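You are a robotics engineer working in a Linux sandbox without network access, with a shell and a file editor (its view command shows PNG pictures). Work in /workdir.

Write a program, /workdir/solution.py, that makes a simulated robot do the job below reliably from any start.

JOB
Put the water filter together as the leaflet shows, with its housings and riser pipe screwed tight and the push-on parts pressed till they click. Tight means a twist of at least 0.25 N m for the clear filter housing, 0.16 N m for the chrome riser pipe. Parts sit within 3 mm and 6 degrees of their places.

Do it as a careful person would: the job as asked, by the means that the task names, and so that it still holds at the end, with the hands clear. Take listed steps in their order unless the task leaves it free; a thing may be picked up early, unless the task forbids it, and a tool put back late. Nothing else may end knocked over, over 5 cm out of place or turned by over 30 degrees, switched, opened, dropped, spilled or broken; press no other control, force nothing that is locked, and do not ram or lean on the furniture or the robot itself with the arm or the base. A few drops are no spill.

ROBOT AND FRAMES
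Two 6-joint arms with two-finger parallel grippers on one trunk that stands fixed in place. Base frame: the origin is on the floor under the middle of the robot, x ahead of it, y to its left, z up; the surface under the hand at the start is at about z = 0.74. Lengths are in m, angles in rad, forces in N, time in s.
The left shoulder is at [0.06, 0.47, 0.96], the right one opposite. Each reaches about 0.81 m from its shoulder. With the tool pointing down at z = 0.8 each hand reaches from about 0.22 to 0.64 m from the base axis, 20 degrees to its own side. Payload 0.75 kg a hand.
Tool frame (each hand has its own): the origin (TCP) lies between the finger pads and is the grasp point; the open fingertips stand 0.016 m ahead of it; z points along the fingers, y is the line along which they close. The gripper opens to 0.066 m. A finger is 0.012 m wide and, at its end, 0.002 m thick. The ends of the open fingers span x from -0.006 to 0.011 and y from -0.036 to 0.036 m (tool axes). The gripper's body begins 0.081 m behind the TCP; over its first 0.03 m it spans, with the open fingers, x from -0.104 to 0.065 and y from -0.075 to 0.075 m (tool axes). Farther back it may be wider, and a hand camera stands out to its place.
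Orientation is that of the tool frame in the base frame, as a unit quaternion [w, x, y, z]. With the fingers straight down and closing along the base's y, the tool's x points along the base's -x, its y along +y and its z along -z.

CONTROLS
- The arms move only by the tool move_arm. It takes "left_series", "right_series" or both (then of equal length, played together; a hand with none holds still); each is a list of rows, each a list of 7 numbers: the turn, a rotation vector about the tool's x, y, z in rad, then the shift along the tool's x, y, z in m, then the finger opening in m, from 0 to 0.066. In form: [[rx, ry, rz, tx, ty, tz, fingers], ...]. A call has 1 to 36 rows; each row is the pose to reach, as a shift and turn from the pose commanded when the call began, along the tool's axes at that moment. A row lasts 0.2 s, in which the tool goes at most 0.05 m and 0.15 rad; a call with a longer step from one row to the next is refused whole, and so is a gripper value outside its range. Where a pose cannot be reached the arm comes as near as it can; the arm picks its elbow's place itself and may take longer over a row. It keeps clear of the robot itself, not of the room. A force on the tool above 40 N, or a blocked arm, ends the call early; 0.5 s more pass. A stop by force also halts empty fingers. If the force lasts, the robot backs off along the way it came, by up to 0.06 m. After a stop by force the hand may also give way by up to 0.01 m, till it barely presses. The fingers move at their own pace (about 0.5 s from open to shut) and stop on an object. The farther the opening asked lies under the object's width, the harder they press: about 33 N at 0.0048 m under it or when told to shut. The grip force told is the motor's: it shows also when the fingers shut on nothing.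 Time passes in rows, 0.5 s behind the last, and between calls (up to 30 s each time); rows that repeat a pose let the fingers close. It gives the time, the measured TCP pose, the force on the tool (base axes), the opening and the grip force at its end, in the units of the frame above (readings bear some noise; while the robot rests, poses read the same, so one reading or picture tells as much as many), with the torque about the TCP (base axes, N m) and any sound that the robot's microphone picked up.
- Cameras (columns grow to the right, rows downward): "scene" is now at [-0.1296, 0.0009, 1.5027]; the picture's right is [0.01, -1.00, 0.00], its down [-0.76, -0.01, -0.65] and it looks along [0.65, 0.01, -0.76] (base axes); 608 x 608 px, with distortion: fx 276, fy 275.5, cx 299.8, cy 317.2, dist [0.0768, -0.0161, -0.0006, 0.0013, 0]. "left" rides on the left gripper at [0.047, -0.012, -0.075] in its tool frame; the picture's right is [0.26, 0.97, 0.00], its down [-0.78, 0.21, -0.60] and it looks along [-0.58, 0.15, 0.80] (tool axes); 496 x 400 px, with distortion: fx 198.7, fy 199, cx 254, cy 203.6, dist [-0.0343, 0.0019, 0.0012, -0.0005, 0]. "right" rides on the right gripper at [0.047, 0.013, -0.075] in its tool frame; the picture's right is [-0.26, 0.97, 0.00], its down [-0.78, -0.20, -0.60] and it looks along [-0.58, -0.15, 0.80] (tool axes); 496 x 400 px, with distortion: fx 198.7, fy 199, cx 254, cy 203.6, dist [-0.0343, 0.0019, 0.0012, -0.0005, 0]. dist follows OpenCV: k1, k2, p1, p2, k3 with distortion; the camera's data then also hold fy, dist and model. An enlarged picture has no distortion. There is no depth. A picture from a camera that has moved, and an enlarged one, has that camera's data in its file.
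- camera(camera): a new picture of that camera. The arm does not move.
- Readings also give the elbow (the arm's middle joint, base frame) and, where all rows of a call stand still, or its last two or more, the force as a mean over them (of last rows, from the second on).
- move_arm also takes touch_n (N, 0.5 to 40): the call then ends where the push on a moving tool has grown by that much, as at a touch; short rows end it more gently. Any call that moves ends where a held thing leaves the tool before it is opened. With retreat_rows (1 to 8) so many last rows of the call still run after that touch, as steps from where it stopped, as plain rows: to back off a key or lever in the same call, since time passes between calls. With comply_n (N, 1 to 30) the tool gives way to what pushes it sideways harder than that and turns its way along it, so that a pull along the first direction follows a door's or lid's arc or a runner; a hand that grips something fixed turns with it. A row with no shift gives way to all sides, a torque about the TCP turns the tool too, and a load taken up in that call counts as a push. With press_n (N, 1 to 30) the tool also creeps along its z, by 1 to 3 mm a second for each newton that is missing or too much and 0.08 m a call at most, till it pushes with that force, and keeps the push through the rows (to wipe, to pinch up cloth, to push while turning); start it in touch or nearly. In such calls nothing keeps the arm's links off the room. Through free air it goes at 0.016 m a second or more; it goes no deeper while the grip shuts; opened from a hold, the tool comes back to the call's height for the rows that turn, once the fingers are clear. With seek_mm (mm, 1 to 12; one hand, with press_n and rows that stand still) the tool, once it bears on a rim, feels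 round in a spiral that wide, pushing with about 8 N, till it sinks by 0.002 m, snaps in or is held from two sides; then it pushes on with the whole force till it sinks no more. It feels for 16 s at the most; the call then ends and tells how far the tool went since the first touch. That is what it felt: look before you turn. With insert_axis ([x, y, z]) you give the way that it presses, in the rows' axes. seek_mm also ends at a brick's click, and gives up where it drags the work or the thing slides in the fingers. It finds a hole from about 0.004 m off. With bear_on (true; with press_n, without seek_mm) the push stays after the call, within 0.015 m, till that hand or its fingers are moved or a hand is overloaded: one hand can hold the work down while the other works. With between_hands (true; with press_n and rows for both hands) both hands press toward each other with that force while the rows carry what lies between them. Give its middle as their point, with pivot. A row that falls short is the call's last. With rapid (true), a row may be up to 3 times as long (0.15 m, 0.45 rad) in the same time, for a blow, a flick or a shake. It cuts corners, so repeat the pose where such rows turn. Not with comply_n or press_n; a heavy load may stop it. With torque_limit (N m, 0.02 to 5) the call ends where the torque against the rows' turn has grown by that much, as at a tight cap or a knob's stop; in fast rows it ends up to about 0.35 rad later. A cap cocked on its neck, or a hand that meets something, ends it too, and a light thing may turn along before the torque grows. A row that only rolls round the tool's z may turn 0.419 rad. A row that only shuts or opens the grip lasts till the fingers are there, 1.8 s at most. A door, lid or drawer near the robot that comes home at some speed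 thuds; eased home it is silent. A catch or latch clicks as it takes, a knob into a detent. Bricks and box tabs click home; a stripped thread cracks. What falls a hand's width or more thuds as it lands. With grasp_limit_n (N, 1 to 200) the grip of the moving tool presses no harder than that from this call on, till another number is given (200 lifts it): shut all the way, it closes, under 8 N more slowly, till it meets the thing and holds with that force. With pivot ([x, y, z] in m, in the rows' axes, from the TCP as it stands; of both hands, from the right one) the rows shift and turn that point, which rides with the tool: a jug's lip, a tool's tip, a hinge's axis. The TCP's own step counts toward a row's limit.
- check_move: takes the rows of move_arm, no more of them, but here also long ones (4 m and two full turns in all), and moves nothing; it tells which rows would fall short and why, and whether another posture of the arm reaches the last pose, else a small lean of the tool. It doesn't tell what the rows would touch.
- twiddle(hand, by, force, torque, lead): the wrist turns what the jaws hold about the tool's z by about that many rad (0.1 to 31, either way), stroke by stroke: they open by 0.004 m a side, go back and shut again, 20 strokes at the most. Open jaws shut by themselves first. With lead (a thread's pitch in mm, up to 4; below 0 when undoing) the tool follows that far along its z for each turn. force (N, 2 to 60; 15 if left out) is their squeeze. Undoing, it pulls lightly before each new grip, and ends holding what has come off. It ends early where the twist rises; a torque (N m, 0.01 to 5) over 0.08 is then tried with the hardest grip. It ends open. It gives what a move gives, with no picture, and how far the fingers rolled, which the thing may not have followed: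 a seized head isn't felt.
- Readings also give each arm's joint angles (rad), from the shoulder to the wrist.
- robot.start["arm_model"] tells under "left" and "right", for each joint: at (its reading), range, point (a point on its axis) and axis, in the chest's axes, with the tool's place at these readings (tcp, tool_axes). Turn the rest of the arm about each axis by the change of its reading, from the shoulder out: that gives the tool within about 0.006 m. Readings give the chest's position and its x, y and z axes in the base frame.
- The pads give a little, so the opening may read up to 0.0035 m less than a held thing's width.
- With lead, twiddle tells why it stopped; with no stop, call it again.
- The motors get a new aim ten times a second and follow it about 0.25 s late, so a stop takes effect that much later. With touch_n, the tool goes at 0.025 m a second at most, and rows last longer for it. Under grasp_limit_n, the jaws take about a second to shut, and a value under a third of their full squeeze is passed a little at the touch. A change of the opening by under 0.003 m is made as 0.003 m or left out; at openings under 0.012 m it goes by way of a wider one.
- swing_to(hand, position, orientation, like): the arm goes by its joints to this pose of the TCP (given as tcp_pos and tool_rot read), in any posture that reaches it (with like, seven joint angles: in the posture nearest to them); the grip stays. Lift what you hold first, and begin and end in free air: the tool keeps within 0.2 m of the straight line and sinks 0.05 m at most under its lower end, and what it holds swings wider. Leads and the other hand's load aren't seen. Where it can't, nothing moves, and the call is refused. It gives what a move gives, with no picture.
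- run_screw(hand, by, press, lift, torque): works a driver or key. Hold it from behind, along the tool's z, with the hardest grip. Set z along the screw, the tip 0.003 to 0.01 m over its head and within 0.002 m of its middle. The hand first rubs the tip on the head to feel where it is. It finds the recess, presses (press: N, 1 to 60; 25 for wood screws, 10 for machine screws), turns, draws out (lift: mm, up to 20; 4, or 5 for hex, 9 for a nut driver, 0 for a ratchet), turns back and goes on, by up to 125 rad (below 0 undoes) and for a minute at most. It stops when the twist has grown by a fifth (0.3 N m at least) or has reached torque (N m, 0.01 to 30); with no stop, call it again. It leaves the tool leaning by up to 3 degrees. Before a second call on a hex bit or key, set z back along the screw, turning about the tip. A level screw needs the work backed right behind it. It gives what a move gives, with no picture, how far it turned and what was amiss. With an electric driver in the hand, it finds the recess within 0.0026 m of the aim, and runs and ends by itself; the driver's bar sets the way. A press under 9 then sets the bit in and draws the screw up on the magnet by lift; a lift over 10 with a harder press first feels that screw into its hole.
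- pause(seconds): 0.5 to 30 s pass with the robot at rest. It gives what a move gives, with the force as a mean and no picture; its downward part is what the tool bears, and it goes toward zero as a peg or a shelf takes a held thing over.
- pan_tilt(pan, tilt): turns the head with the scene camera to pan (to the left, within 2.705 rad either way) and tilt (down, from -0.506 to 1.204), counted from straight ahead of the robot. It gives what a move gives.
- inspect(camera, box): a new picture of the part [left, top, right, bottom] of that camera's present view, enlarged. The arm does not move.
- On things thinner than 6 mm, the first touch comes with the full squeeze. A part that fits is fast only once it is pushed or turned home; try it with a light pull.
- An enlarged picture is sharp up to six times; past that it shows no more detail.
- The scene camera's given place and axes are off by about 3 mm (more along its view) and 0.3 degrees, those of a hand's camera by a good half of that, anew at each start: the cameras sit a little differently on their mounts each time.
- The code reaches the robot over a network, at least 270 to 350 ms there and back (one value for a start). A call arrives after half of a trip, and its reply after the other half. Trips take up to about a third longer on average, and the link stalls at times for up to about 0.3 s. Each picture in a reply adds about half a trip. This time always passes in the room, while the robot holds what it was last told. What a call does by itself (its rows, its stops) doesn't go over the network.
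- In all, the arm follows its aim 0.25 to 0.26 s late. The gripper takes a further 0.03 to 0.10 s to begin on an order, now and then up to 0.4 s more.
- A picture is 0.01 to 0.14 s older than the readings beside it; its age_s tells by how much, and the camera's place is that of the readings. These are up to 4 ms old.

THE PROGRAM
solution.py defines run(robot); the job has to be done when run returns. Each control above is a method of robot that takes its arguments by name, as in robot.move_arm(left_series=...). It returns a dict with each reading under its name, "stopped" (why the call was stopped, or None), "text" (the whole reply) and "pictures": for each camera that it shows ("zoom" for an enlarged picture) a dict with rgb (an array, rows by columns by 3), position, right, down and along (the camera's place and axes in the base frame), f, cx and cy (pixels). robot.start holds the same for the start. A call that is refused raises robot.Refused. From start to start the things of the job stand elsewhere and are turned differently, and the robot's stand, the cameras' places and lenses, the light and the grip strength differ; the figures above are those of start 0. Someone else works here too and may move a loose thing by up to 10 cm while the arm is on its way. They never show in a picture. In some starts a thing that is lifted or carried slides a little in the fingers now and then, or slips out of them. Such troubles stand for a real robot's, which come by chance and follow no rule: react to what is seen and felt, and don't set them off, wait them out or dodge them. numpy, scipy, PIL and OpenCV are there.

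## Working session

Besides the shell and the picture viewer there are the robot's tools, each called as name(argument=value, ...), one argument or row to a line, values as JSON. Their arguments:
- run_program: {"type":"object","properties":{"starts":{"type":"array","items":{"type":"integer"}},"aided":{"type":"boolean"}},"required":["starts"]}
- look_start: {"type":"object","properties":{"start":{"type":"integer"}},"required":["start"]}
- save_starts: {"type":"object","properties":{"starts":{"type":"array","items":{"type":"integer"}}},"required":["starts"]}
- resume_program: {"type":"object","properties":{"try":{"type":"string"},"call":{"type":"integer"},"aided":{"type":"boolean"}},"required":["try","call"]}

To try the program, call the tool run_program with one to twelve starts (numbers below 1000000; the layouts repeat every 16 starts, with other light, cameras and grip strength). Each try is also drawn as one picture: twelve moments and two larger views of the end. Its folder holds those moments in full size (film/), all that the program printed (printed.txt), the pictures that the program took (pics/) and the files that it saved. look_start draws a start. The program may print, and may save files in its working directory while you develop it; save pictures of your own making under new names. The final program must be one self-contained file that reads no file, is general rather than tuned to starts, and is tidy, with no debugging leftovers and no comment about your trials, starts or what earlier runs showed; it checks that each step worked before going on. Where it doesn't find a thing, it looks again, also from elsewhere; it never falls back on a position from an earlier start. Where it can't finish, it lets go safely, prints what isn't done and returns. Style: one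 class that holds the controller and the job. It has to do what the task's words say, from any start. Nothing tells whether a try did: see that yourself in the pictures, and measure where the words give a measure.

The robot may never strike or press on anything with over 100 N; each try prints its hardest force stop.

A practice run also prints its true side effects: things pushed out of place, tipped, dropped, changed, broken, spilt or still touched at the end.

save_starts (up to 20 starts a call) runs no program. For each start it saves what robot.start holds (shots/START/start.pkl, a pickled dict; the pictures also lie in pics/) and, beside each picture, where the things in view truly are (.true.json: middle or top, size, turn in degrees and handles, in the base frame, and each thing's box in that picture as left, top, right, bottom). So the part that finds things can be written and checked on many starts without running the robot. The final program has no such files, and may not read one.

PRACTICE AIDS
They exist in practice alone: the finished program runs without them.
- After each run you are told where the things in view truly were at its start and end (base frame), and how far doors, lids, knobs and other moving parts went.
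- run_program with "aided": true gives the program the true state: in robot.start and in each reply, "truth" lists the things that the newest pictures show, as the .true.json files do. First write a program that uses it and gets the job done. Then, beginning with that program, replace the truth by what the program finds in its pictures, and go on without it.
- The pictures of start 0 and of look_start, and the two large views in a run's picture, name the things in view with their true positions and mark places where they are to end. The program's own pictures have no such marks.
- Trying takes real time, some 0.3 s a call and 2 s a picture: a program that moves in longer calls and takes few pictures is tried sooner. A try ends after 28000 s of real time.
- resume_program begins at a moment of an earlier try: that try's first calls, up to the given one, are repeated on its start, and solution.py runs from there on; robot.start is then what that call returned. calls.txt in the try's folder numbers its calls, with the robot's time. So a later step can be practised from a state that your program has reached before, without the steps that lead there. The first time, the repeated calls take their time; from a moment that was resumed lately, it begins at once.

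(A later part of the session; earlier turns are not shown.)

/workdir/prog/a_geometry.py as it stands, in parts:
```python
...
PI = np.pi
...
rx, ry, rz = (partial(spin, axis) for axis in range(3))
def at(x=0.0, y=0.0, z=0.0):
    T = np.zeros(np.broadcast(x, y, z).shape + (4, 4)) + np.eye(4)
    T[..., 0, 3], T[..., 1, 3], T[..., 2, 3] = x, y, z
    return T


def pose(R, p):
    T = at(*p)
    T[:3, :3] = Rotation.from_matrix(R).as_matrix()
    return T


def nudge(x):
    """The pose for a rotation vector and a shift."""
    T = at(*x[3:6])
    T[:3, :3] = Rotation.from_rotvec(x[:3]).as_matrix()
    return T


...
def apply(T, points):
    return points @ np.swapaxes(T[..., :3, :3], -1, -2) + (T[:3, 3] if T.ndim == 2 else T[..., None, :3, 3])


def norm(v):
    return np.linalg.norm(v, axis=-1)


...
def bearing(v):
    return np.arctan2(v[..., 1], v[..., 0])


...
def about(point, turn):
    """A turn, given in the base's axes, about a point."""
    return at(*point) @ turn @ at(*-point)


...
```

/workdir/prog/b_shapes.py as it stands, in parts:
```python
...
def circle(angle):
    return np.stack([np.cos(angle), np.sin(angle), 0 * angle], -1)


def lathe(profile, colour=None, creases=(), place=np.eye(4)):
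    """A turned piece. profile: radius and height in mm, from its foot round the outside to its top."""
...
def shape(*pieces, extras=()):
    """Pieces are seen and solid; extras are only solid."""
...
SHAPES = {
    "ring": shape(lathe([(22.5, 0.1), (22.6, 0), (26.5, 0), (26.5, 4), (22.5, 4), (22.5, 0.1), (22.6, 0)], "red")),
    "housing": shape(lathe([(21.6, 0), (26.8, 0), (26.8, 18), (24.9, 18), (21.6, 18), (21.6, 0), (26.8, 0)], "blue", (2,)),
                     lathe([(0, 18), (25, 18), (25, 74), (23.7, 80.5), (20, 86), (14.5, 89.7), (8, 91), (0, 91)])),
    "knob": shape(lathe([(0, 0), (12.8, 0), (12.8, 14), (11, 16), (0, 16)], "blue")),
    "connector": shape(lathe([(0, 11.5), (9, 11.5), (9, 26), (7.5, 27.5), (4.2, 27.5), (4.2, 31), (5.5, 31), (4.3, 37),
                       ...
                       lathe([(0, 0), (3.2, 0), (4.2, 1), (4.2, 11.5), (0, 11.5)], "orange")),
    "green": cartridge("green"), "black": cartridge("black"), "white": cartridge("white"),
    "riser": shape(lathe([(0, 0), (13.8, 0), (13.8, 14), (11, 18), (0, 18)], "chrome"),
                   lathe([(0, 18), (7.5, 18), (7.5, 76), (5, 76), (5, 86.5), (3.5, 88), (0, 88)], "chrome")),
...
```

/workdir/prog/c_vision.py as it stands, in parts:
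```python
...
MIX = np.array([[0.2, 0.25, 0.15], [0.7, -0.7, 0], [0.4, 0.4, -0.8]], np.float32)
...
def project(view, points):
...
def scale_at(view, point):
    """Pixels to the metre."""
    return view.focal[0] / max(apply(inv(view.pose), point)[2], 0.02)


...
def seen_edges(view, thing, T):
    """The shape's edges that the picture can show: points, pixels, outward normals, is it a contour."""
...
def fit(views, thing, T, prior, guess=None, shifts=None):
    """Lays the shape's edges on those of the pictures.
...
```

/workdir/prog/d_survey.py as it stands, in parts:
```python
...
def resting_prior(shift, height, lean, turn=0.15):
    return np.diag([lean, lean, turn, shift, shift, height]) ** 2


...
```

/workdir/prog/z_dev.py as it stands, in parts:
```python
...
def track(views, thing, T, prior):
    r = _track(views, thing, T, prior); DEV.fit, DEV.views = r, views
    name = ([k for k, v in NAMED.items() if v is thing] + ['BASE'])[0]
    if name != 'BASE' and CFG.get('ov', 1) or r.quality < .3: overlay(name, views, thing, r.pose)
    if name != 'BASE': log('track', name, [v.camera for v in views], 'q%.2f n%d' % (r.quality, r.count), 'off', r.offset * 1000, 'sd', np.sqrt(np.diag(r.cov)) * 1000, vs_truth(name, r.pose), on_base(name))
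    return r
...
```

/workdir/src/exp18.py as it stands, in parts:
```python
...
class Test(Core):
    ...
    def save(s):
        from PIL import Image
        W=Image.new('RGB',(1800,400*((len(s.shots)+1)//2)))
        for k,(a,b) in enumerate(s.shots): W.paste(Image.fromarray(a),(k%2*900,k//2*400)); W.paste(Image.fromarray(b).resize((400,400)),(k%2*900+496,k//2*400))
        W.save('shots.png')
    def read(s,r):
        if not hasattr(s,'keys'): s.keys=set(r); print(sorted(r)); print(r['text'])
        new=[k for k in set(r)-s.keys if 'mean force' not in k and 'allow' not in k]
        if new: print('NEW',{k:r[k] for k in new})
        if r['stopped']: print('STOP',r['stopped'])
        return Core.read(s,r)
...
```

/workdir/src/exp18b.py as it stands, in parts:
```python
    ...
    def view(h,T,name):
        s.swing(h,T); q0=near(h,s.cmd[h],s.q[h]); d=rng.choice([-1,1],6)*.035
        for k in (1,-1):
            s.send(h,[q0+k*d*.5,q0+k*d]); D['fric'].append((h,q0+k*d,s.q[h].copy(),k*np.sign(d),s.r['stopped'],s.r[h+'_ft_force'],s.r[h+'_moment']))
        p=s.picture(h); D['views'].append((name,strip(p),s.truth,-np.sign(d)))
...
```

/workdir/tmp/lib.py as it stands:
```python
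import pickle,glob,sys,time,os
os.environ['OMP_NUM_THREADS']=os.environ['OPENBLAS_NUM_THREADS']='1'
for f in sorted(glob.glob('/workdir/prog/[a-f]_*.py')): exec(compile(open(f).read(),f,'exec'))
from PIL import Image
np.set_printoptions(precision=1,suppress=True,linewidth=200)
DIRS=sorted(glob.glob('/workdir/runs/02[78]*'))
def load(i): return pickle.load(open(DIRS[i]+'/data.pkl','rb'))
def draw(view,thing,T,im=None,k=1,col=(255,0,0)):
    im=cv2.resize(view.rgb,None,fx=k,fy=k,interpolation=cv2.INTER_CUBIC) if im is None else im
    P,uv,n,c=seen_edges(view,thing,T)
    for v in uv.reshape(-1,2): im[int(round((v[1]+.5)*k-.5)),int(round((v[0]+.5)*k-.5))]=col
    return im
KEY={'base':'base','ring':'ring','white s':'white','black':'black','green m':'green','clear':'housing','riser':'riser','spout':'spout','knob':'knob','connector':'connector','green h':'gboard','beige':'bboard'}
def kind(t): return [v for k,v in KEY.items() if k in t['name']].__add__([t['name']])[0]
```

View /workdir/tmp/a.png

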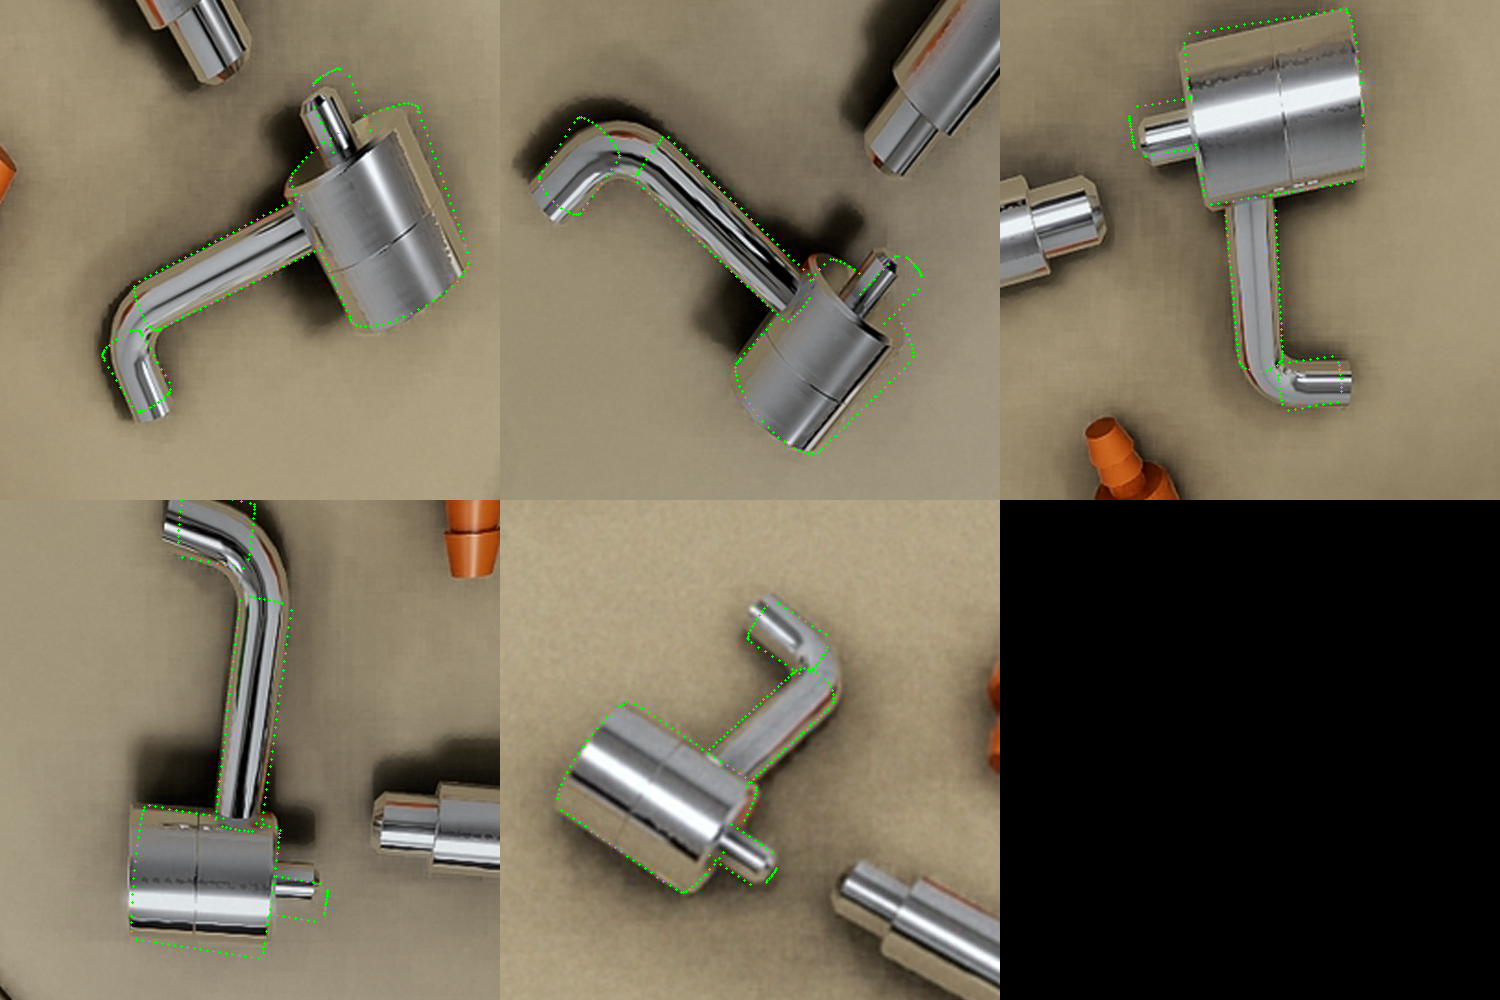

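View /workdir/tmp/b.png

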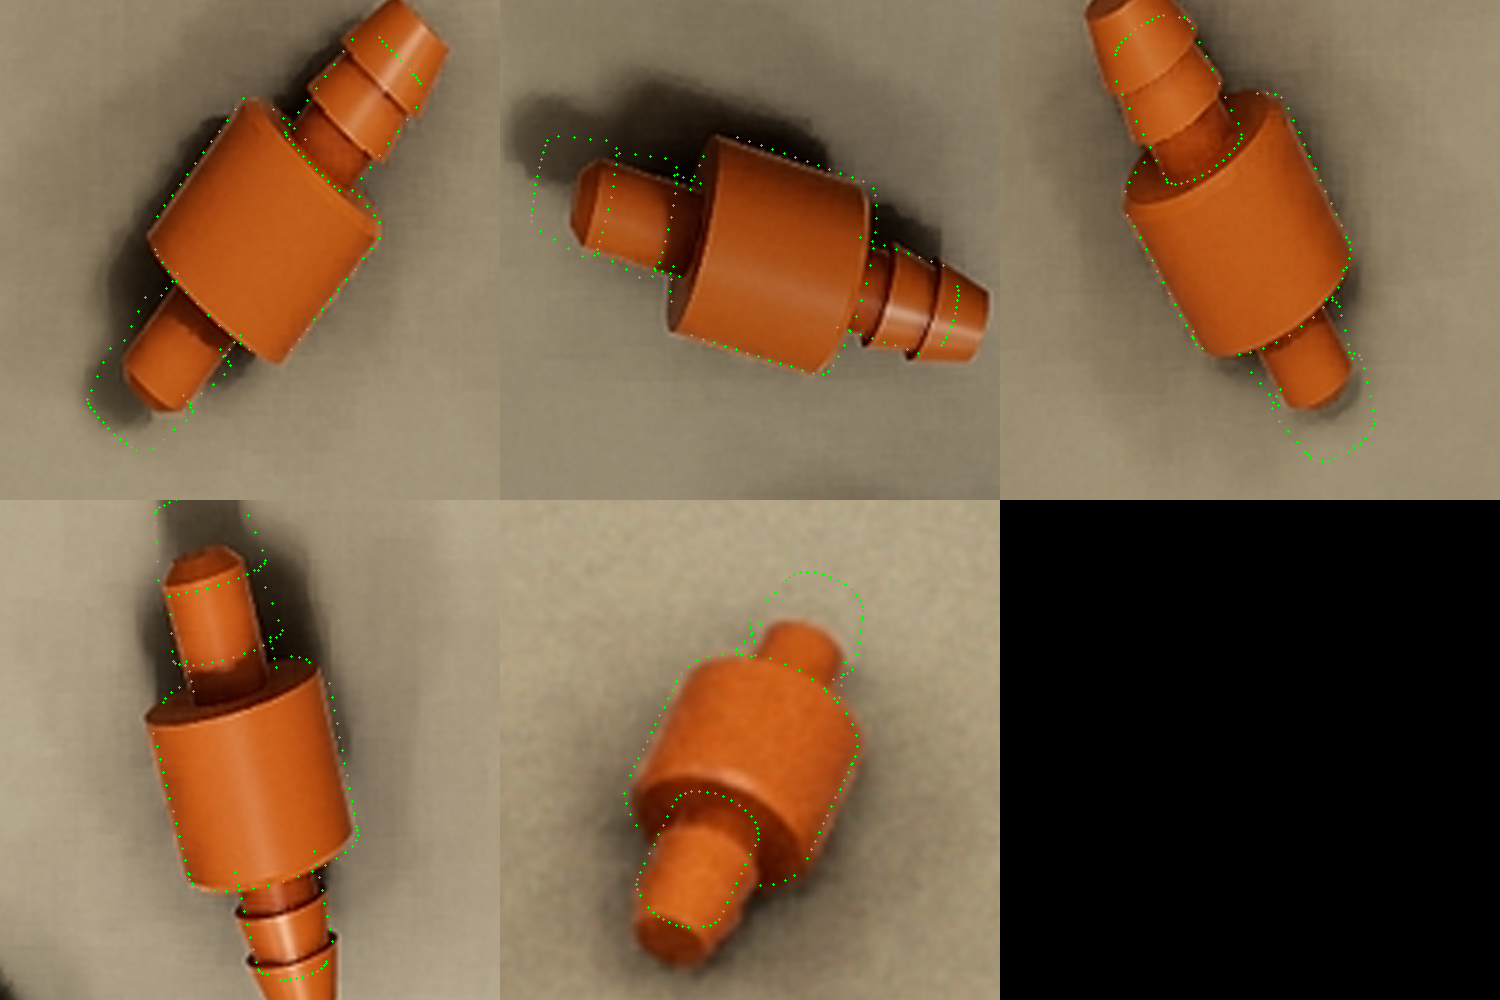

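```bash
cd /workdir && cat > tmp/v2.py <<'E'
exec(open('/workdir/tmp/lib.py').read())
np.set_printoptions(precision=2)
V=pickle.load(open('runs/032_start6/views.pkl','rb'))
def show(vs,thing,T,out,shifts=None):
    ims=[]
    for v in vs:
        c=apply(T,thing.centre); half=1.15*thing.radius*scale_at(v,c); u=project(v,c); S=500; s=S/2/half
        r=fit([v],thing,T,np.eye(6)*1e-12)
        im=cv2.warpAffine(v.rgb,np.array([[s,0,S/2-s*u[0]],[0,s,S/2-s*u[1]]]),(S,S),flags=cv2.INTER_CUBIC)
        w=SimpleNamespace(**vars(v)); w.play=1e-6; U=fit([w],thing,T,np.diag([1e-10]*3+[.0006**2]*3)).pose
        for p in seen_edges(v,thing,U)[1][:,::2].reshape(-1,2): cv2.circle(im,tuple(int(round(a)) for a in (p-u)*s+S/2),1,(0,255,0),-1)
        ims.append(im)
    ims+=[0*ims[0]]*(6-len(ims))
    Image.fromarray(np.vstack([np.hstack(ims[:3]),np.hstack(ims[3:6])])).save(out)
def conn(p):
    a,b,c,d,e,f,g,h,i,j,k,l=p
    return shape(lathe([(0,a),(9,a),(9,b-c),(9-c,b),(d,b),(d,e),(f,e),(g,h),(i,h),(j,43),(0,43)],'orange'),lathe([(0,0),(k-l,0),(k,l),(k,a),(0,a)],'orange'))
def spout(p):
    a,b,c,d,e,f,g,h,i=p
    return shape(lathe([(0,0),(12,0),(12,a),(b,a),(b,c-1),(b-1,c),(0,c)],'chrome'),lathe([(0,11),(d,11),(d,e),(0,e)],'chrome',(),at(z=f/1000)@rx(PI/2)),
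        lathe([(0,0),(d,0),(d,g),(0,g)],'chrome',(),at(y=-h/1000,z=i/1000)))
def riser(p):
    a,b,c,d,e,f,g=p
    return shape(lathe([(0,0),(a,0),(a,b),(c,d),(0,d)],'chrome'),lathe([(0,d),(7.5,d),(7.5,e),(f,e),(f,88-g),(f-g,88),(0,88)],'chrome'))
def knob(p):
    a,b,c=p
    return shape(lathe([(0,0),(a,0),(a,16-b),(a-c,16),(0,16)],'blue'))
P0={'connector':(conn,[11.5,27.5,1,4.2,32,5.5,4.4,37,5.5,3.7,4.2,1.3]),'spout':(spout,[26,3.3,36,4.5,47,19.5,12,55.5,0]),'riser':(riser,[13.8,14,11,18,76,5,1.5]),'knob':(knob,[12.8,2,1.8])}
if __name__=='__main__':
    kind=sys.argv[1]; mk,p=P0[kind]; p=np.array(p,float)
    vs=[v for k,v,T in V if k==kind]; T=[T for k,v,T in V if k==kind][0]
    if kind=='connector': T=T@at(z=.039)@rx(PI)
    for v in vs: v.play=.0007
    th=mk(p); rng=np.random.default_rng(0)
    r=max([fit(vs,th,T,resting_prior(.004,.003,.05,.1),about(apply(T,th.centre),nudge(rng.normal(size=6)*[.04,.04,.04,.002,.002,.002]))@T) for _ in range(40)],key=lambda r:r.quality); print(r.quality)
    for step in (1,.5,.5,.25,.25,.12):
        for k in range(len(p)):
            for sg in (1,-1):
                q=p.copy(); q[k]+=sg*step; r2=fit(vs,mk(q),T,resting_prior(.004,.003,.05,.1),r.pose)
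                if r2.quality>r.quality: r,p=r2,q; break
        print(step,round(r.quality,3),p)
    print(r.pose[:3]*1000, apply(r.pose,mk(p).centre)); show(vs,mk(p),r.pose,sys.argv[2])
E
python tmp/v2.py spout tmp/a.png & python tmp/v2.py connector tmp/b.png; wait
```

```text
0.26139905652364037
1 0.327 [27.   4.3 37.   4.5 48.  18.5 11.  55.5  0. ]
0.5 0.334 [26.5  3.8 37.5  4.5 48.  18.5 11.  55.5  0. ]
0.5 0.335 [26.   3.8 37.5  4.5 48.  18.5 11.  55.5  0. ]
0.25 0.337 [26.25  3.8  37.75  4.5  48.   18.5  11.   55.5   0.  ]
0.25 0.337 [26.25  3.8  37.75  4.5  48.   18.5  11.   55.5   0.  ]
0.12 0.348 [26.25  3.8  37.75  4.38 48.   18.5  11.12 55.62 -0.12]
[[ 168.44 -727.57 -665.03  370.54]
 [ -58.82  666.05 -743.58 -220.91]
 [ 983.96  164.37   69.39  759.42]] [ 0.38 -0.25  0.76]
0.45817043301941385
1 0.51 [11.5 27.5  1.   4.2 32.   4.5  4.4 37.   4.5  3.7  4.2  1.3]
0.5 0.576 [12.  28.   1.   4.2 32.   5.   4.9 37.   4.5  3.7  3.7  1.8]
0.5 0.59 [12.  28.   1.   4.2 32.   5.   4.9 37.   4.5  3.7  4.2  1.8]
0.25 0.622 [12.   28.    1.    3.95 32.    4.75  4.65 37.25  4.5   3.45  3.95  1.8 ]
0.25 0.624 [12.25 28.    1.    3.95 32.    4.75  4.65 37.25  4.5   3.45  3.95  1.8 ]
0.12 0.631 [12.13 28.    1.    3.95 31.88  4.63  4.53 37.37  4.5   3.57  3.95  1.8 ]
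[[    0.57  -486.17  -873.86   412.93]
 [   -0.97  -873.86   486.17  -318.38]
 [-1000.       0.57    -0.97   757.61]] [ 0.39 -0.31  0.76]
```

View /workdir/tmp/a.png

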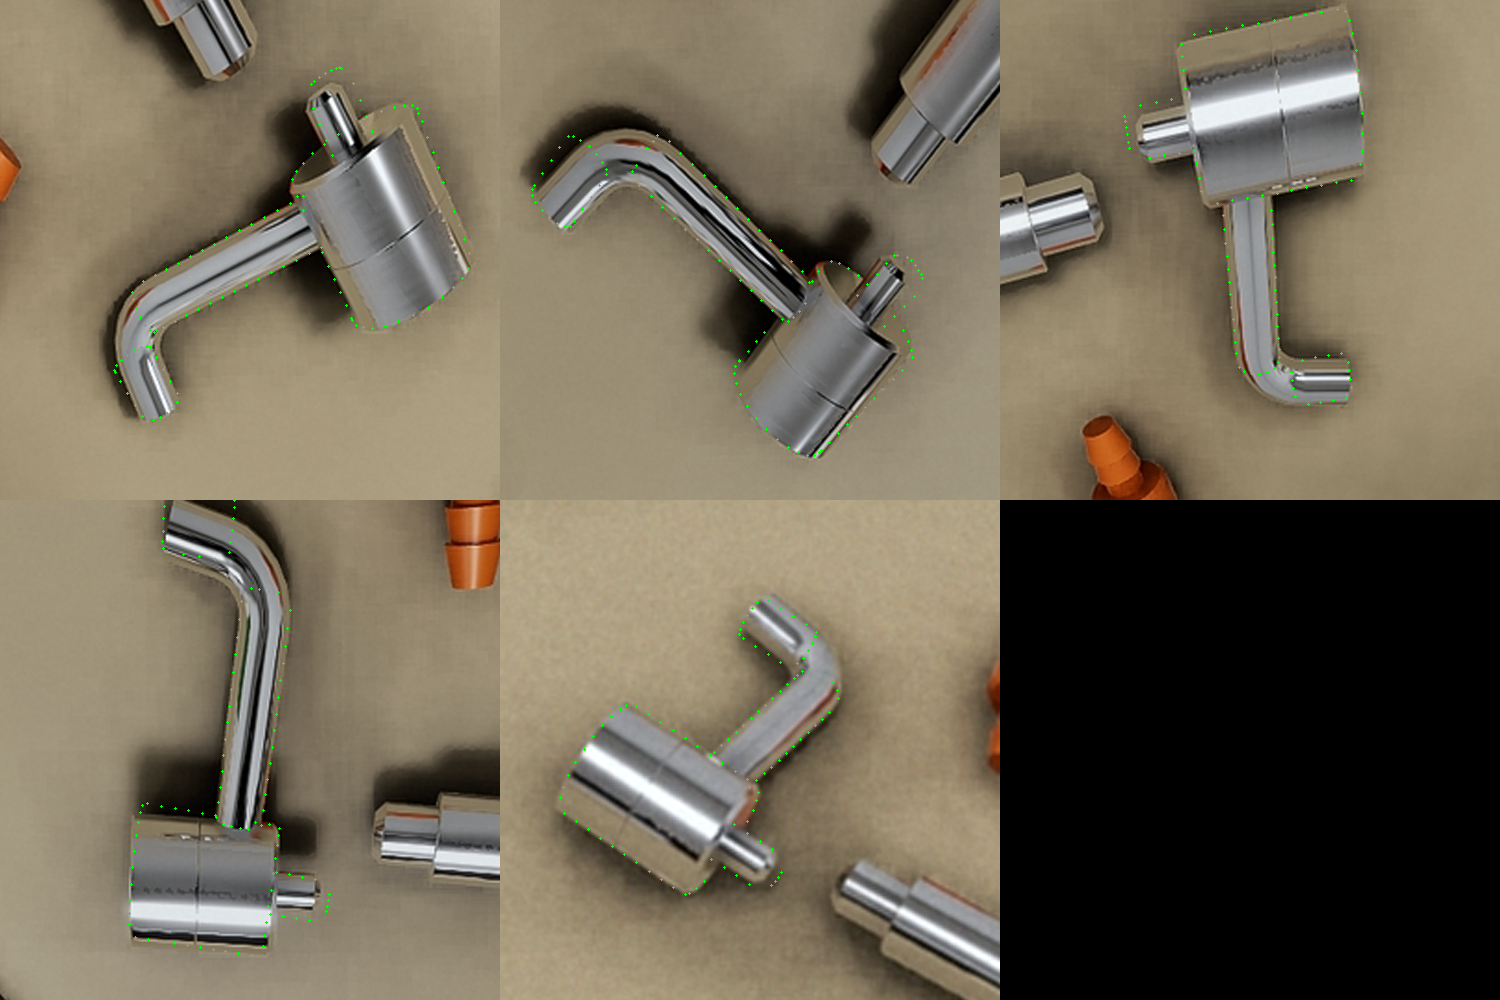

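```bash
cd /workdir && cat > tmp/v3.py <<'E'
src=open('/workdir/tmp/v2.py').read().split("if __name__")[0]; exec(src)
def nearest_edges(view, pixels, normals, reach, sigma, step):
    offsets = np.arange(-reach, reach + 0.25, 0.5)
    probes = (pixels[:, :, None] + step * offsets[:, None] * normals[:, :, None]).astype(np.float32)
    colours = cv2.remap(view.rgb, probes.reshape(-1, len(offsets), 2), None, cv2.INTER_LINEAR, None, cv2.BORDER_REPLICATE)
    tones = colours.reshape(len(pixels), 4, -1, 3).mean(1) @ MIX.T
    slope = 2 * norm(gaussian_filter1d(tones, 1.0, axis=1, order=1, mode="nearest"))
    peak = (slope[:, 1:-1] >= slope[:, :-2]) & (slope[:, 1:-1] > slope[:, 2:])
    cl=slope/(slope+3)
    best = (peak * cl[:, 1:-1] * np.exp(-0.5 * (offsets[1:-1] / sigma) ** 2)).argmax(1)
    rows = np.arange(len(best))
    a, b, c = (slope[rows, best + k] for k in range(3))
    found = offsets[best + 1] + 0.25 * np.clip((a - c) / (a - 2 * b + c - 1e-9), -1, 1)
    return found * step, b / (b + 3) * peak[rows, best]
def spout(p):
    a,b,c,d,e,f,g,h,i,j=p
    return shape(lathe([(0,0),(j,0),(j,a),(b,a),(b,c-1.2),(b-1.2,c),(0,c)],'chrome'),lathe([(0,11),(d,11),(d,e),(0,e)],'chrome',(),at(z=f/1000)@rx(PI/2)),
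        lathe([(0,0),(d,0),(d,g),(0,g)],'chrome',(),at(y=-h/1000,z=i/1000)))
P0['spout']=(spout,[26,3.5,35.5,4.3,47,19.5,10,55.5,-.5,12])
kind=sys.argv[1]; mk,p=P0[kind]; p=np.array(p,float)
vs=[v for k,v,T in V if k==kind]; T=[T for k,v,T in V if k==kind][0]
if kind=='spout': T=at(*T[:3,3])@rz(bearing(T[:3,2]))@ry(PI/2)@rz(.165)
for v in vs: v.play=.0007
th=mk(p); rng=np.random.default_rng(0); pr=resting_prior(.004,.003,.01,.1)
for rep in range(2):
  th=mk(p)
  r=max([fit(vs,th,T,pr,about(apply(T,th.centre),nudge(rng.normal(size=6)*[.01,.01,.03,.0015,.0015,.0015]))@(r.pose if rep else T)) for _ in range(40)],key=lambda r:r.quality); print(r.quality)
  for step in (1,.5,.25):
    for k in range(len(p)):
        for sg in (1,-1):
            q=p.copy(); q[k]+=sg*step; r2=fit(vs,mk(q),T,pr,r.pose)
            if r2.quality>r.quality: r,p=r2,q; break
    print(step,round(r.quality,3),p)
print(r.pose[:3]*1000, apply(r.pose,mk(p).centre)*1000); show(vs,mk(p),r.pose,sys.argv[2])
E
python tmp/v3.py spout tmp/a.png > tmp/a.txt & python tmp/v3.py riser tmp/b.png; wait; cat tmp/a.txt;  python tmp/v2.py knob tmp/c.png
```

```text
0.5821569245779582
1 0.586 [13.8 15.  11.  18.  76.   5.   1.5]
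0.5 0.586 [13.8 15.  11.  18.  76.   5.   1.5]
0.25 0.612 [13.55 15.25 11.   17.75 76.    5.    1.5 ]
0.6088015819077902
1 0.617 [13.55 14.25 10.   18.75 76.    5.    1.5 ]
0.5 0.619 [13.55 14.25  9.5  18.75 76.    5.    1.5 ]
0.25 0.619 [13.55 14.25  9.5  18.75 76.    5.    1.75]
[[ -59.72 -798.05  599.63  297.3 ]
 [ -80.61  602.59  793.97 -332.81]
 [-994.95   -0.93 -100.32  762.71]] [ 323.69 -297.87  758.3 ]
0.27065627574935075
1 0.331 [27.   4.5 36.5  5.3 46.  20.5 11.  56.5 -0.5 12. ]
0.5 0.369 [27.5  4.  36.5  5.8 46.5 20.5 11.  56.5 -0.5 12. ]
0.25 0.386 [27.5   3.75 36.75  6.05 46.5  20.25 10.75 56.5  -0.5  12.  ]
0.3816015370669772
1 0.39 [27.5   3.75 36.75  5.05 47.5  19.25 10.75 56.5  -0.5  12.  ]
0.5 0.398 [27.5   3.25 36.75  5.55 48.   18.75 11.25 56.5   0.   12.  ]
0.25 0.407 [27.5   3.5  36.75  5.55 48.   19.   11.25 56.5   0.   12.  ]
[[ 131.56  780.69 -610.91  370.15]
 [ -97.39 -603.11 -791.69 -219.59]
 [-986.51  163.65   -3.31  760.31]] [ 339.38 -219.04  756.14]
0.5438274712717015
1 0.605 [12.8  3.   2.8]
0.5 0.62 [12.8  3.5  2.8]
0.5 0.62 [12.8  3.5  2.8]
0.25 0.621 [12.8   3.5   2.55]
0.25 0.622 [12.8  3.5  2.3]
0.12 0.623 [12.68  3.5   2.18]
[[ 999.99   -0.33    4.13  369.61]
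 [   0.37  999.96   -8.39 -395.86]
 [  -4.13    8.39  999.96  749.26]] [ 0.37 -0.4   0.76]
```

View /workdir/tmp/a.png

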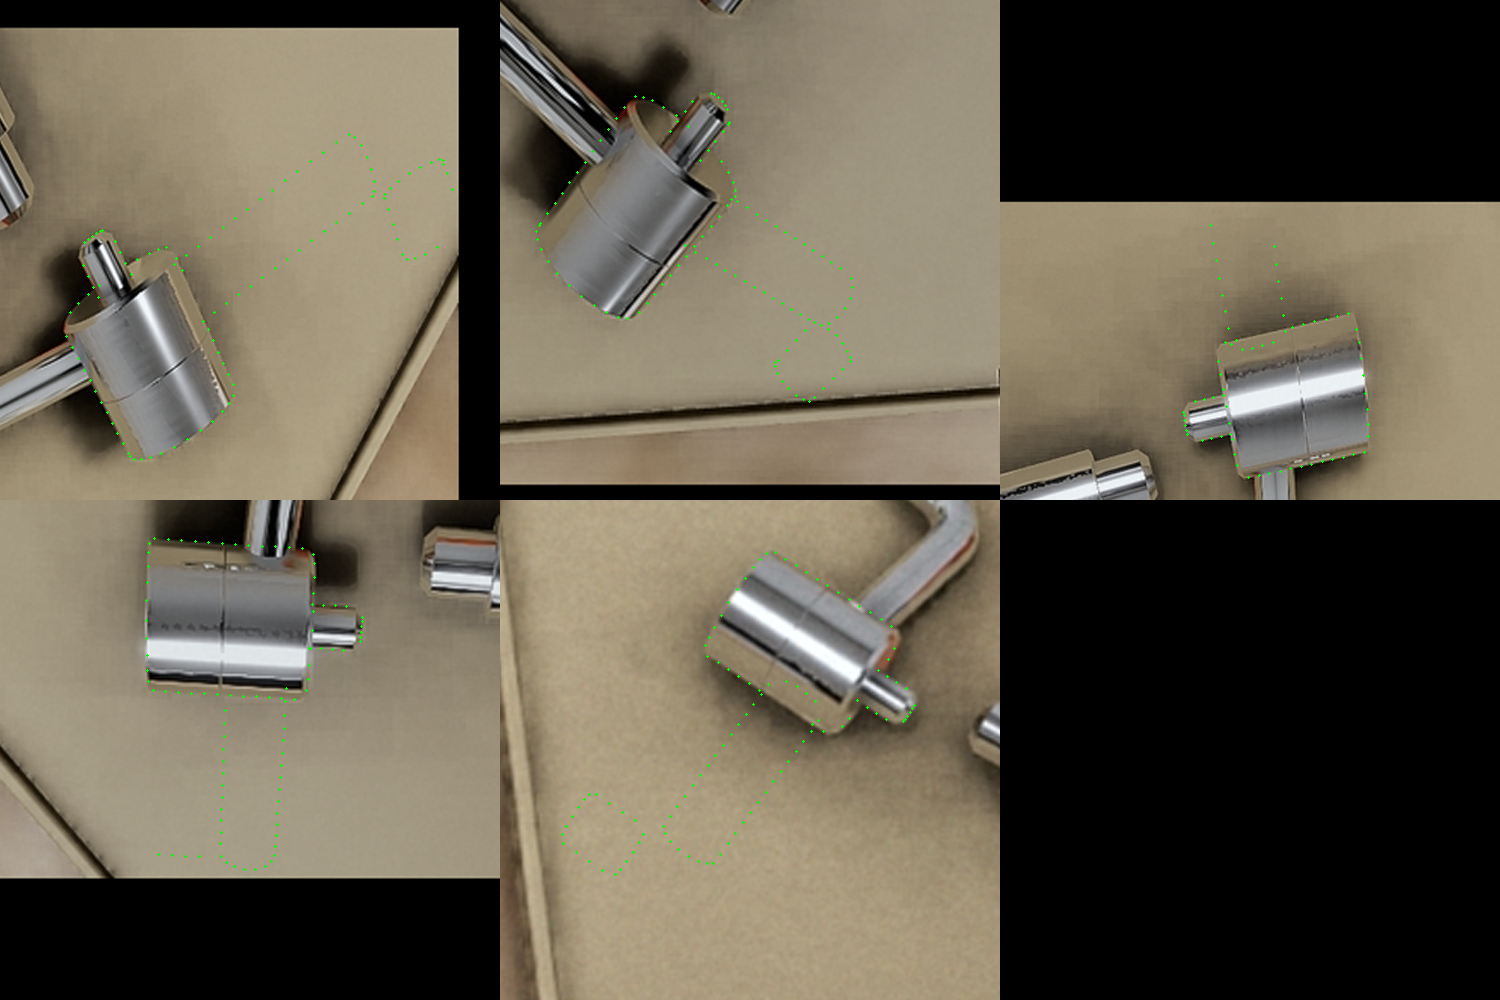

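View /workdir/tmp/b.png

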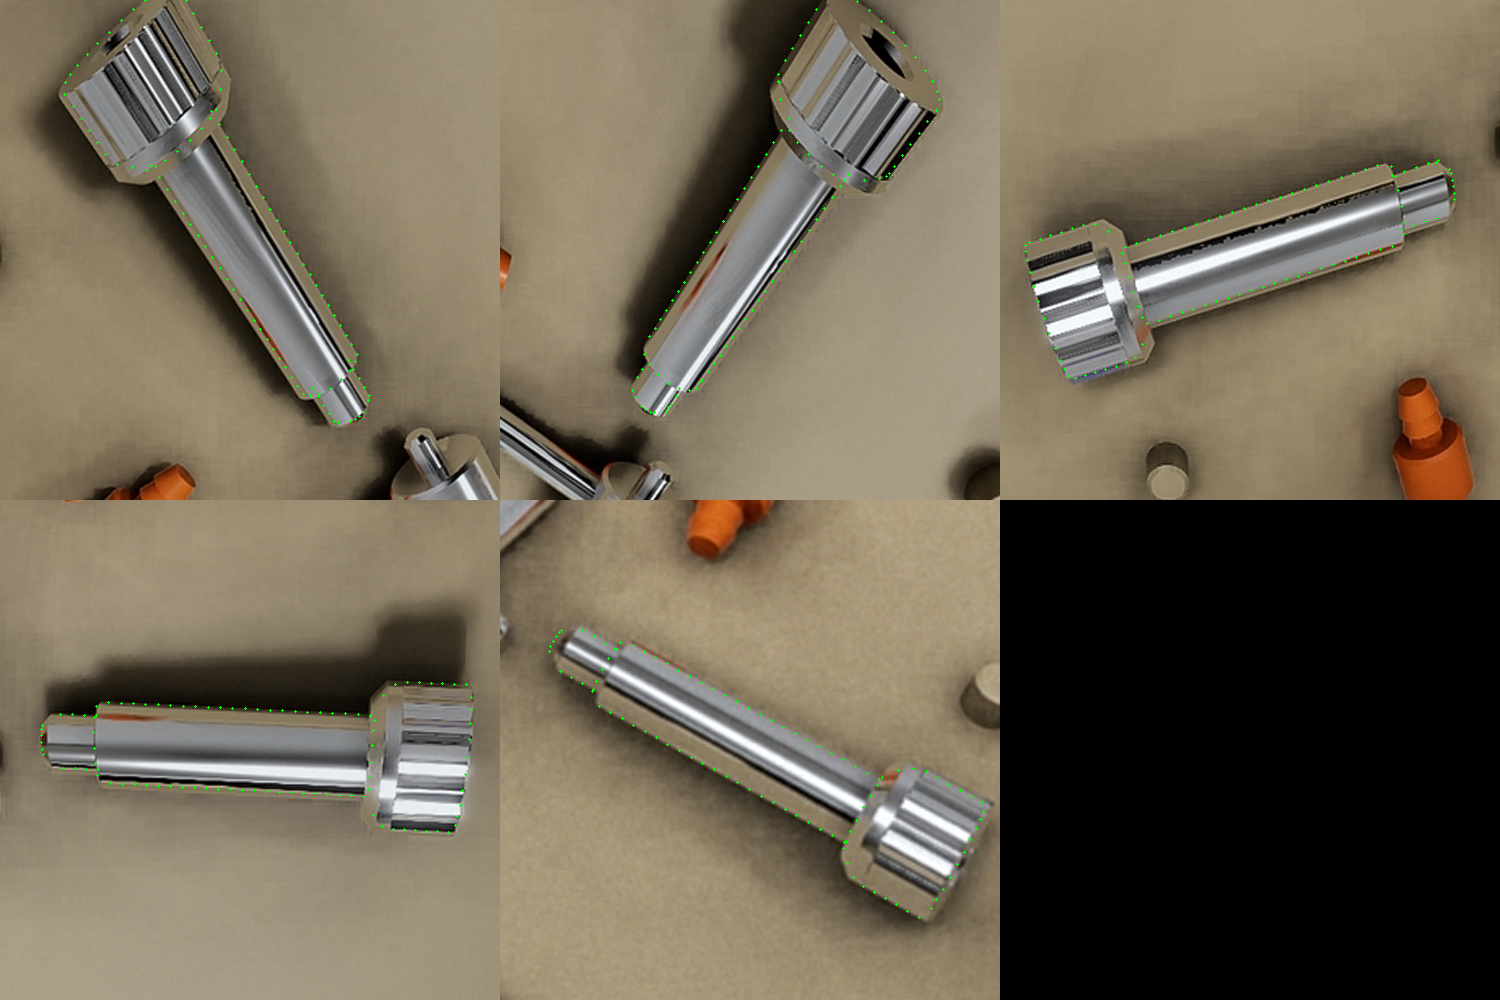

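```bash
cd /workdir && sed -i 's/@ry(PI\/2)@rz(.165)/@ry(PI\/2)@rz(PI-.08)/; s/\[26,3.5,35.5,4.3,47,19.5,10,55.5,-.5,12\]/[27,3.5,37,4.3,47,20,10,55.5,0,12]/' tmp/v3.py && python tmp/v3.py spout tmp/a.png
```

```text
0.40864805718062497
1 0.451 [28.   2.5 36.   4.3 48.  20.  10.  55.5  0.  12. ]
0.5 0.477 [28.   2.5 36.   3.8 48.5 20.  10.5 55.5  0.5 11.5]
0.25 0.478 [28.    2.25 36.    3.8  48.5  20.   10.5  55.5   0.25 11.25]
0.47948751061541856
1 0.496 [27.    2.25 37.    3.8  48.5  20.    9.5  55.5   1.25 11.25]
0.5 0.509 [27.5   2.75 37.    3.8  48.5  20.   10.   55.5   1.25 10.75]
0.25 0.516 [27.25  2.75 37.    3.8  48.5  20.   10.   55.25  1.25 10.75]
[[  61.96 -729.56 -681.1   371.76]
 [ -57.15  678.7  -732.19 -220.9 ]
 [ 996.44   84.3     0.36  760.56]] [ 376.76 -250.82  758.54]
```

View /workdir/tmp/a.png

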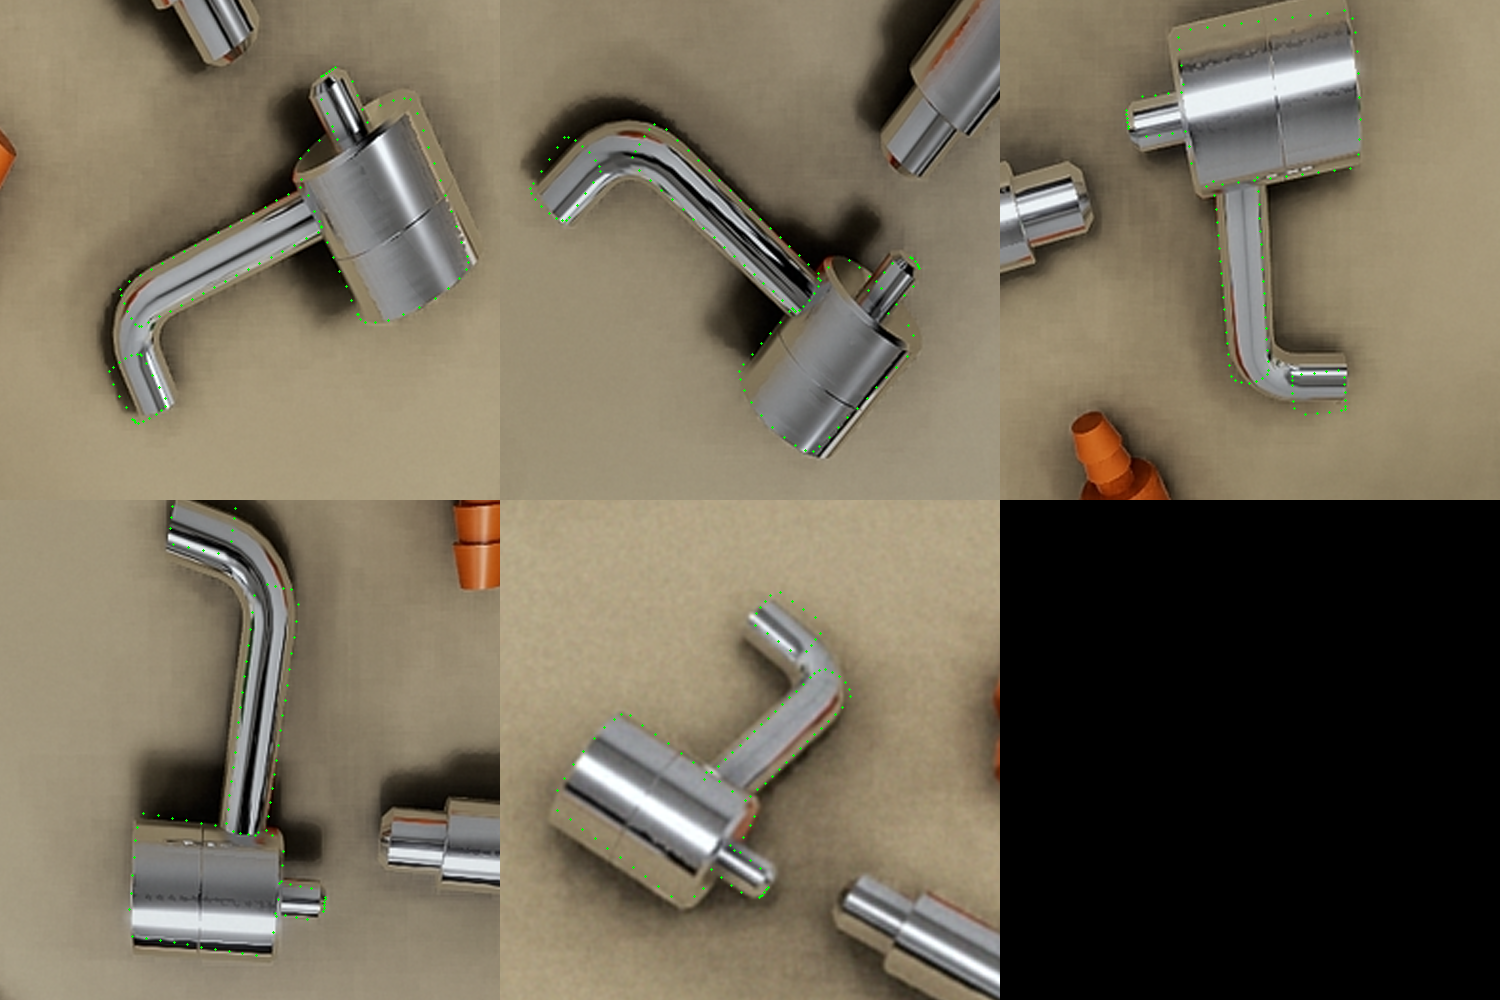

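```bash
cd /workdir && python - <<'E'
s=open('prog/b_shapes.py').read()
a=s.index('    "knob": shape('); b=s.index('    "green": cartridge')
s=s[:a]+'''    "knob": shape(lathe([(0, 0), (12.7, 0), (12.7, 12.7), (10.5, 16), (0, 16)], "blue")),
    "connector": shape(lathe([(0, 12), (9, 12), (9, 27), (8, 28), (4, 28), (4, 32), (4.9, 32), (4.1, 37.2), (4.8, 37.3),
                              (3.5, 43), (0, 43)], "orange", (1,)),
                       lathe([(0, 0), (2.3, 0), (4, 1.8), (4, 12), (0, 12)], "orange")),
'''+s[b:]
a=s.index('    "riser": shape(')
s=s[:a]+'''    "riser": shape(lathe([(0, 0), (13.8, 0), (13.8, 15), (11, 18), (0, 18)], "chrome"),
                   lathe([(0, 18), (7.5, 18), (7.5, 76), (5, 76), (5, 86.3), (3.3, 88), (0, 88)], "chrome")),
    "spout": shape(lathe([(0, 0), (12, 0), (12, 27.2), (3.5, 27.2), (3.5, 35.8), (2.3, 37), (0, 37)], "chrome"),
                   lathe([(0, 11), (4.5, 11), (4.5, 48), (0, 48)], "chrome", (), at(z=0.02) @ rx(PI / 2)),
                   lathe([(0, 0), (4.5, 0), (4.5, 11), (0, 11)], "chrome", (), at(y=-0.0555))),
}
'''
open('prog/b_shapes.py','w').write(s)
E
cat > tmp/v4.py <<'E'
src=open('/workdir/tmp/v2.py').read().split("if __name__")[0]; exec(src)
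NE0=nearest_edges
def mk(sm,c,w,band,power):
  def nearest_edges(view, pixels, normals, reach, sigma, step):
    offsets = np.arange(-reach, reach + band + 0.25, 0.5)
    probes = (pixels[:, :, None] + step * offsets[:, None] * normals[:, :, None]).astype(np.float32)
    colours = cv2.remap(view.rgb, probes.reshape(-1, len(offsets), 2), None, cv2.INTER_LINEAR, None, cv2.BORDER_REPLICATE)
    tones = colours.reshape(len(pixels), 4, -1, 3).mean(1) @ MIX.T
    slope = 2 * norm(gaussian_filter1d(tones, sm, axis=1, order=1, mode="nearest"))
    peak = (slope[:, 1:-1] >= slope[:, :-2]) & (slope[:, 1:-1] > slope[:, 2:])
    cl=slope[:,1:-1]/(slope[:,1:-1]+c)*peak
    out=np.zeros_like(cl)
    for k in range(3,2*band+1): out[:,:-k]=np.maximum(out[:,:-k],cl[:,k:])
    cl=cl*(1-w*out)
    n=4*reach-1
    best = (cl**power * np.exp(-0.5 * (offsets[1:-1] / sigma) ** 2))[:,:n].argmax(1)
    rows = np.arange(len(best))
    a, b, c_ = (slope[rows, best + k] for k in range(3))
    found = offsets[best + 1] + 0.25 * np.clip((a - c_) / (a - 2 * b + c_ - 1e-9), -1, 1)
    return found * step, cl[rows,best]
  return nearest_edges
REF={'spout':at(.37015,-.21959,.7603)@rz(np.arctan2(-.7917,-.6109))@ry(PI/2)@rz(PI-.137),'riser':at(.2973,-.3328,.7627)@rz(np.arctan2(.794,.5996))@ry(1.672)}
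kind=sys.argv[1]; th=SHAPES[kind]; vs=[v for k,v,T in V if k==kind]
for v in vs: v.play=.0007
nearest_edges=mk(1.,3,1,6,1); R=fit(vs,th,REF[kind],resting_prior(.001,.001,.01,.02)); print(R.quality,R.offset*1000); show(vs,th,R.pose,sys.argv[2]); R=R.pose
for name,ne in [('orig',NE0)]+[(a,mk(*a)) for a in [(1.,3,0,6,1),(1.,3,1,6,1),(1.4,3,1,6,1),(1.2,4,1,8,1),(1.2,2,1,5,1),(1.2,4,.7,6,1),(1.2,8,1,6,1)]]:
    nearest_edges=ne; rng=np.random.default_rng(1); E=[];Q=[]
    for n in range(30):
        T=about(apply(R,th.centre),nudge(rng.normal(size=6)*[.03,.03,.05,.002,.002,.0015]))@R
        r=track([vs[n%(len(vs)-1)],vs[-1]],th,T,resting_prior(.004,.003,.05,.1)); E.append(norm(r.pose[:3,3]-R[:3,3])*1000); Q.append(r.quality)
    print(kind,name,np.percentile(E,[25,50,75,90,100]),np.round(np.median(Q),2),flush=True)
E
python tmp/v4.py spout tmp/a.png > tmp/a.txt & python tmp/v4.py riser tmp/b.png; wait; cat tmp/a.txt
```

```text
0.2911155075851163 [ 1.33 -0.98  1.   -0.21 -0.23  0.48]
riser orig [0.79 1.07 2.   2.9  3.39] 0.42
riser (1.0, 3, 0, 6, 1) [0.8  1.13 1.62 2.36 5.98] 0.58
riser (1.0, 3, 1, 6, 1) [0.46 0.63 0.78 1.29 2.74] 0.32
riser (1.4, 3, 1, 6, 1) [0.4  0.58 0.76 1.21 3.2 ] 0.34
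riser (1.2, 4, 1, 8, 1) [0.49 0.59 0.84 1.35 2.96] 0.3
riser (1.2, 2, 1, 5, 1) [0.54 0.7  0.88 1.46 5.96] 0.36
riser (1.2, 4, 0.7, 6, 1) [0.48 0.66 1.   1.39 2.71] 0.38
riser (1.2, 8, 1, 6, 1) [0.51 0.7  0.85 1.4  2.75] 0.32
0.2624101093775595 [ 1.52  3.92 -3.39 -0.1  -0.23 -0.06]
spout orig [1.24 1.76 2.76 4.42 4.93] 0.33
spout (1.0, 3, 0, 6, 1) [1.25 1.39 2.12 3.58 5.27] 0.47
spout (1.0, 3, 1, 6, 1) [0.76 1.28 1.57 2.   2.83] 0.24
spout (1.4, 3, 1, 6, 1) [0.54 1.42 2.1  2.75 3.16] 0.25
spout (1.2, 4, 1, 8, 1) [0.75 1.25 2.13 2.88 3.44] 0.23
spout (1.2, 2, 1, 5, 1) [0.64 1.09 2.03 2.87 3.09] 0.26
spout (1.2, 4, 0.7, 6, 1) [0.76 1.11 1.78 2.2  2.89] 0.3
spout (1.2, 8, 1, 6, 1) [0.83 1.36 1.95 2.24 3.42] 0.24
```

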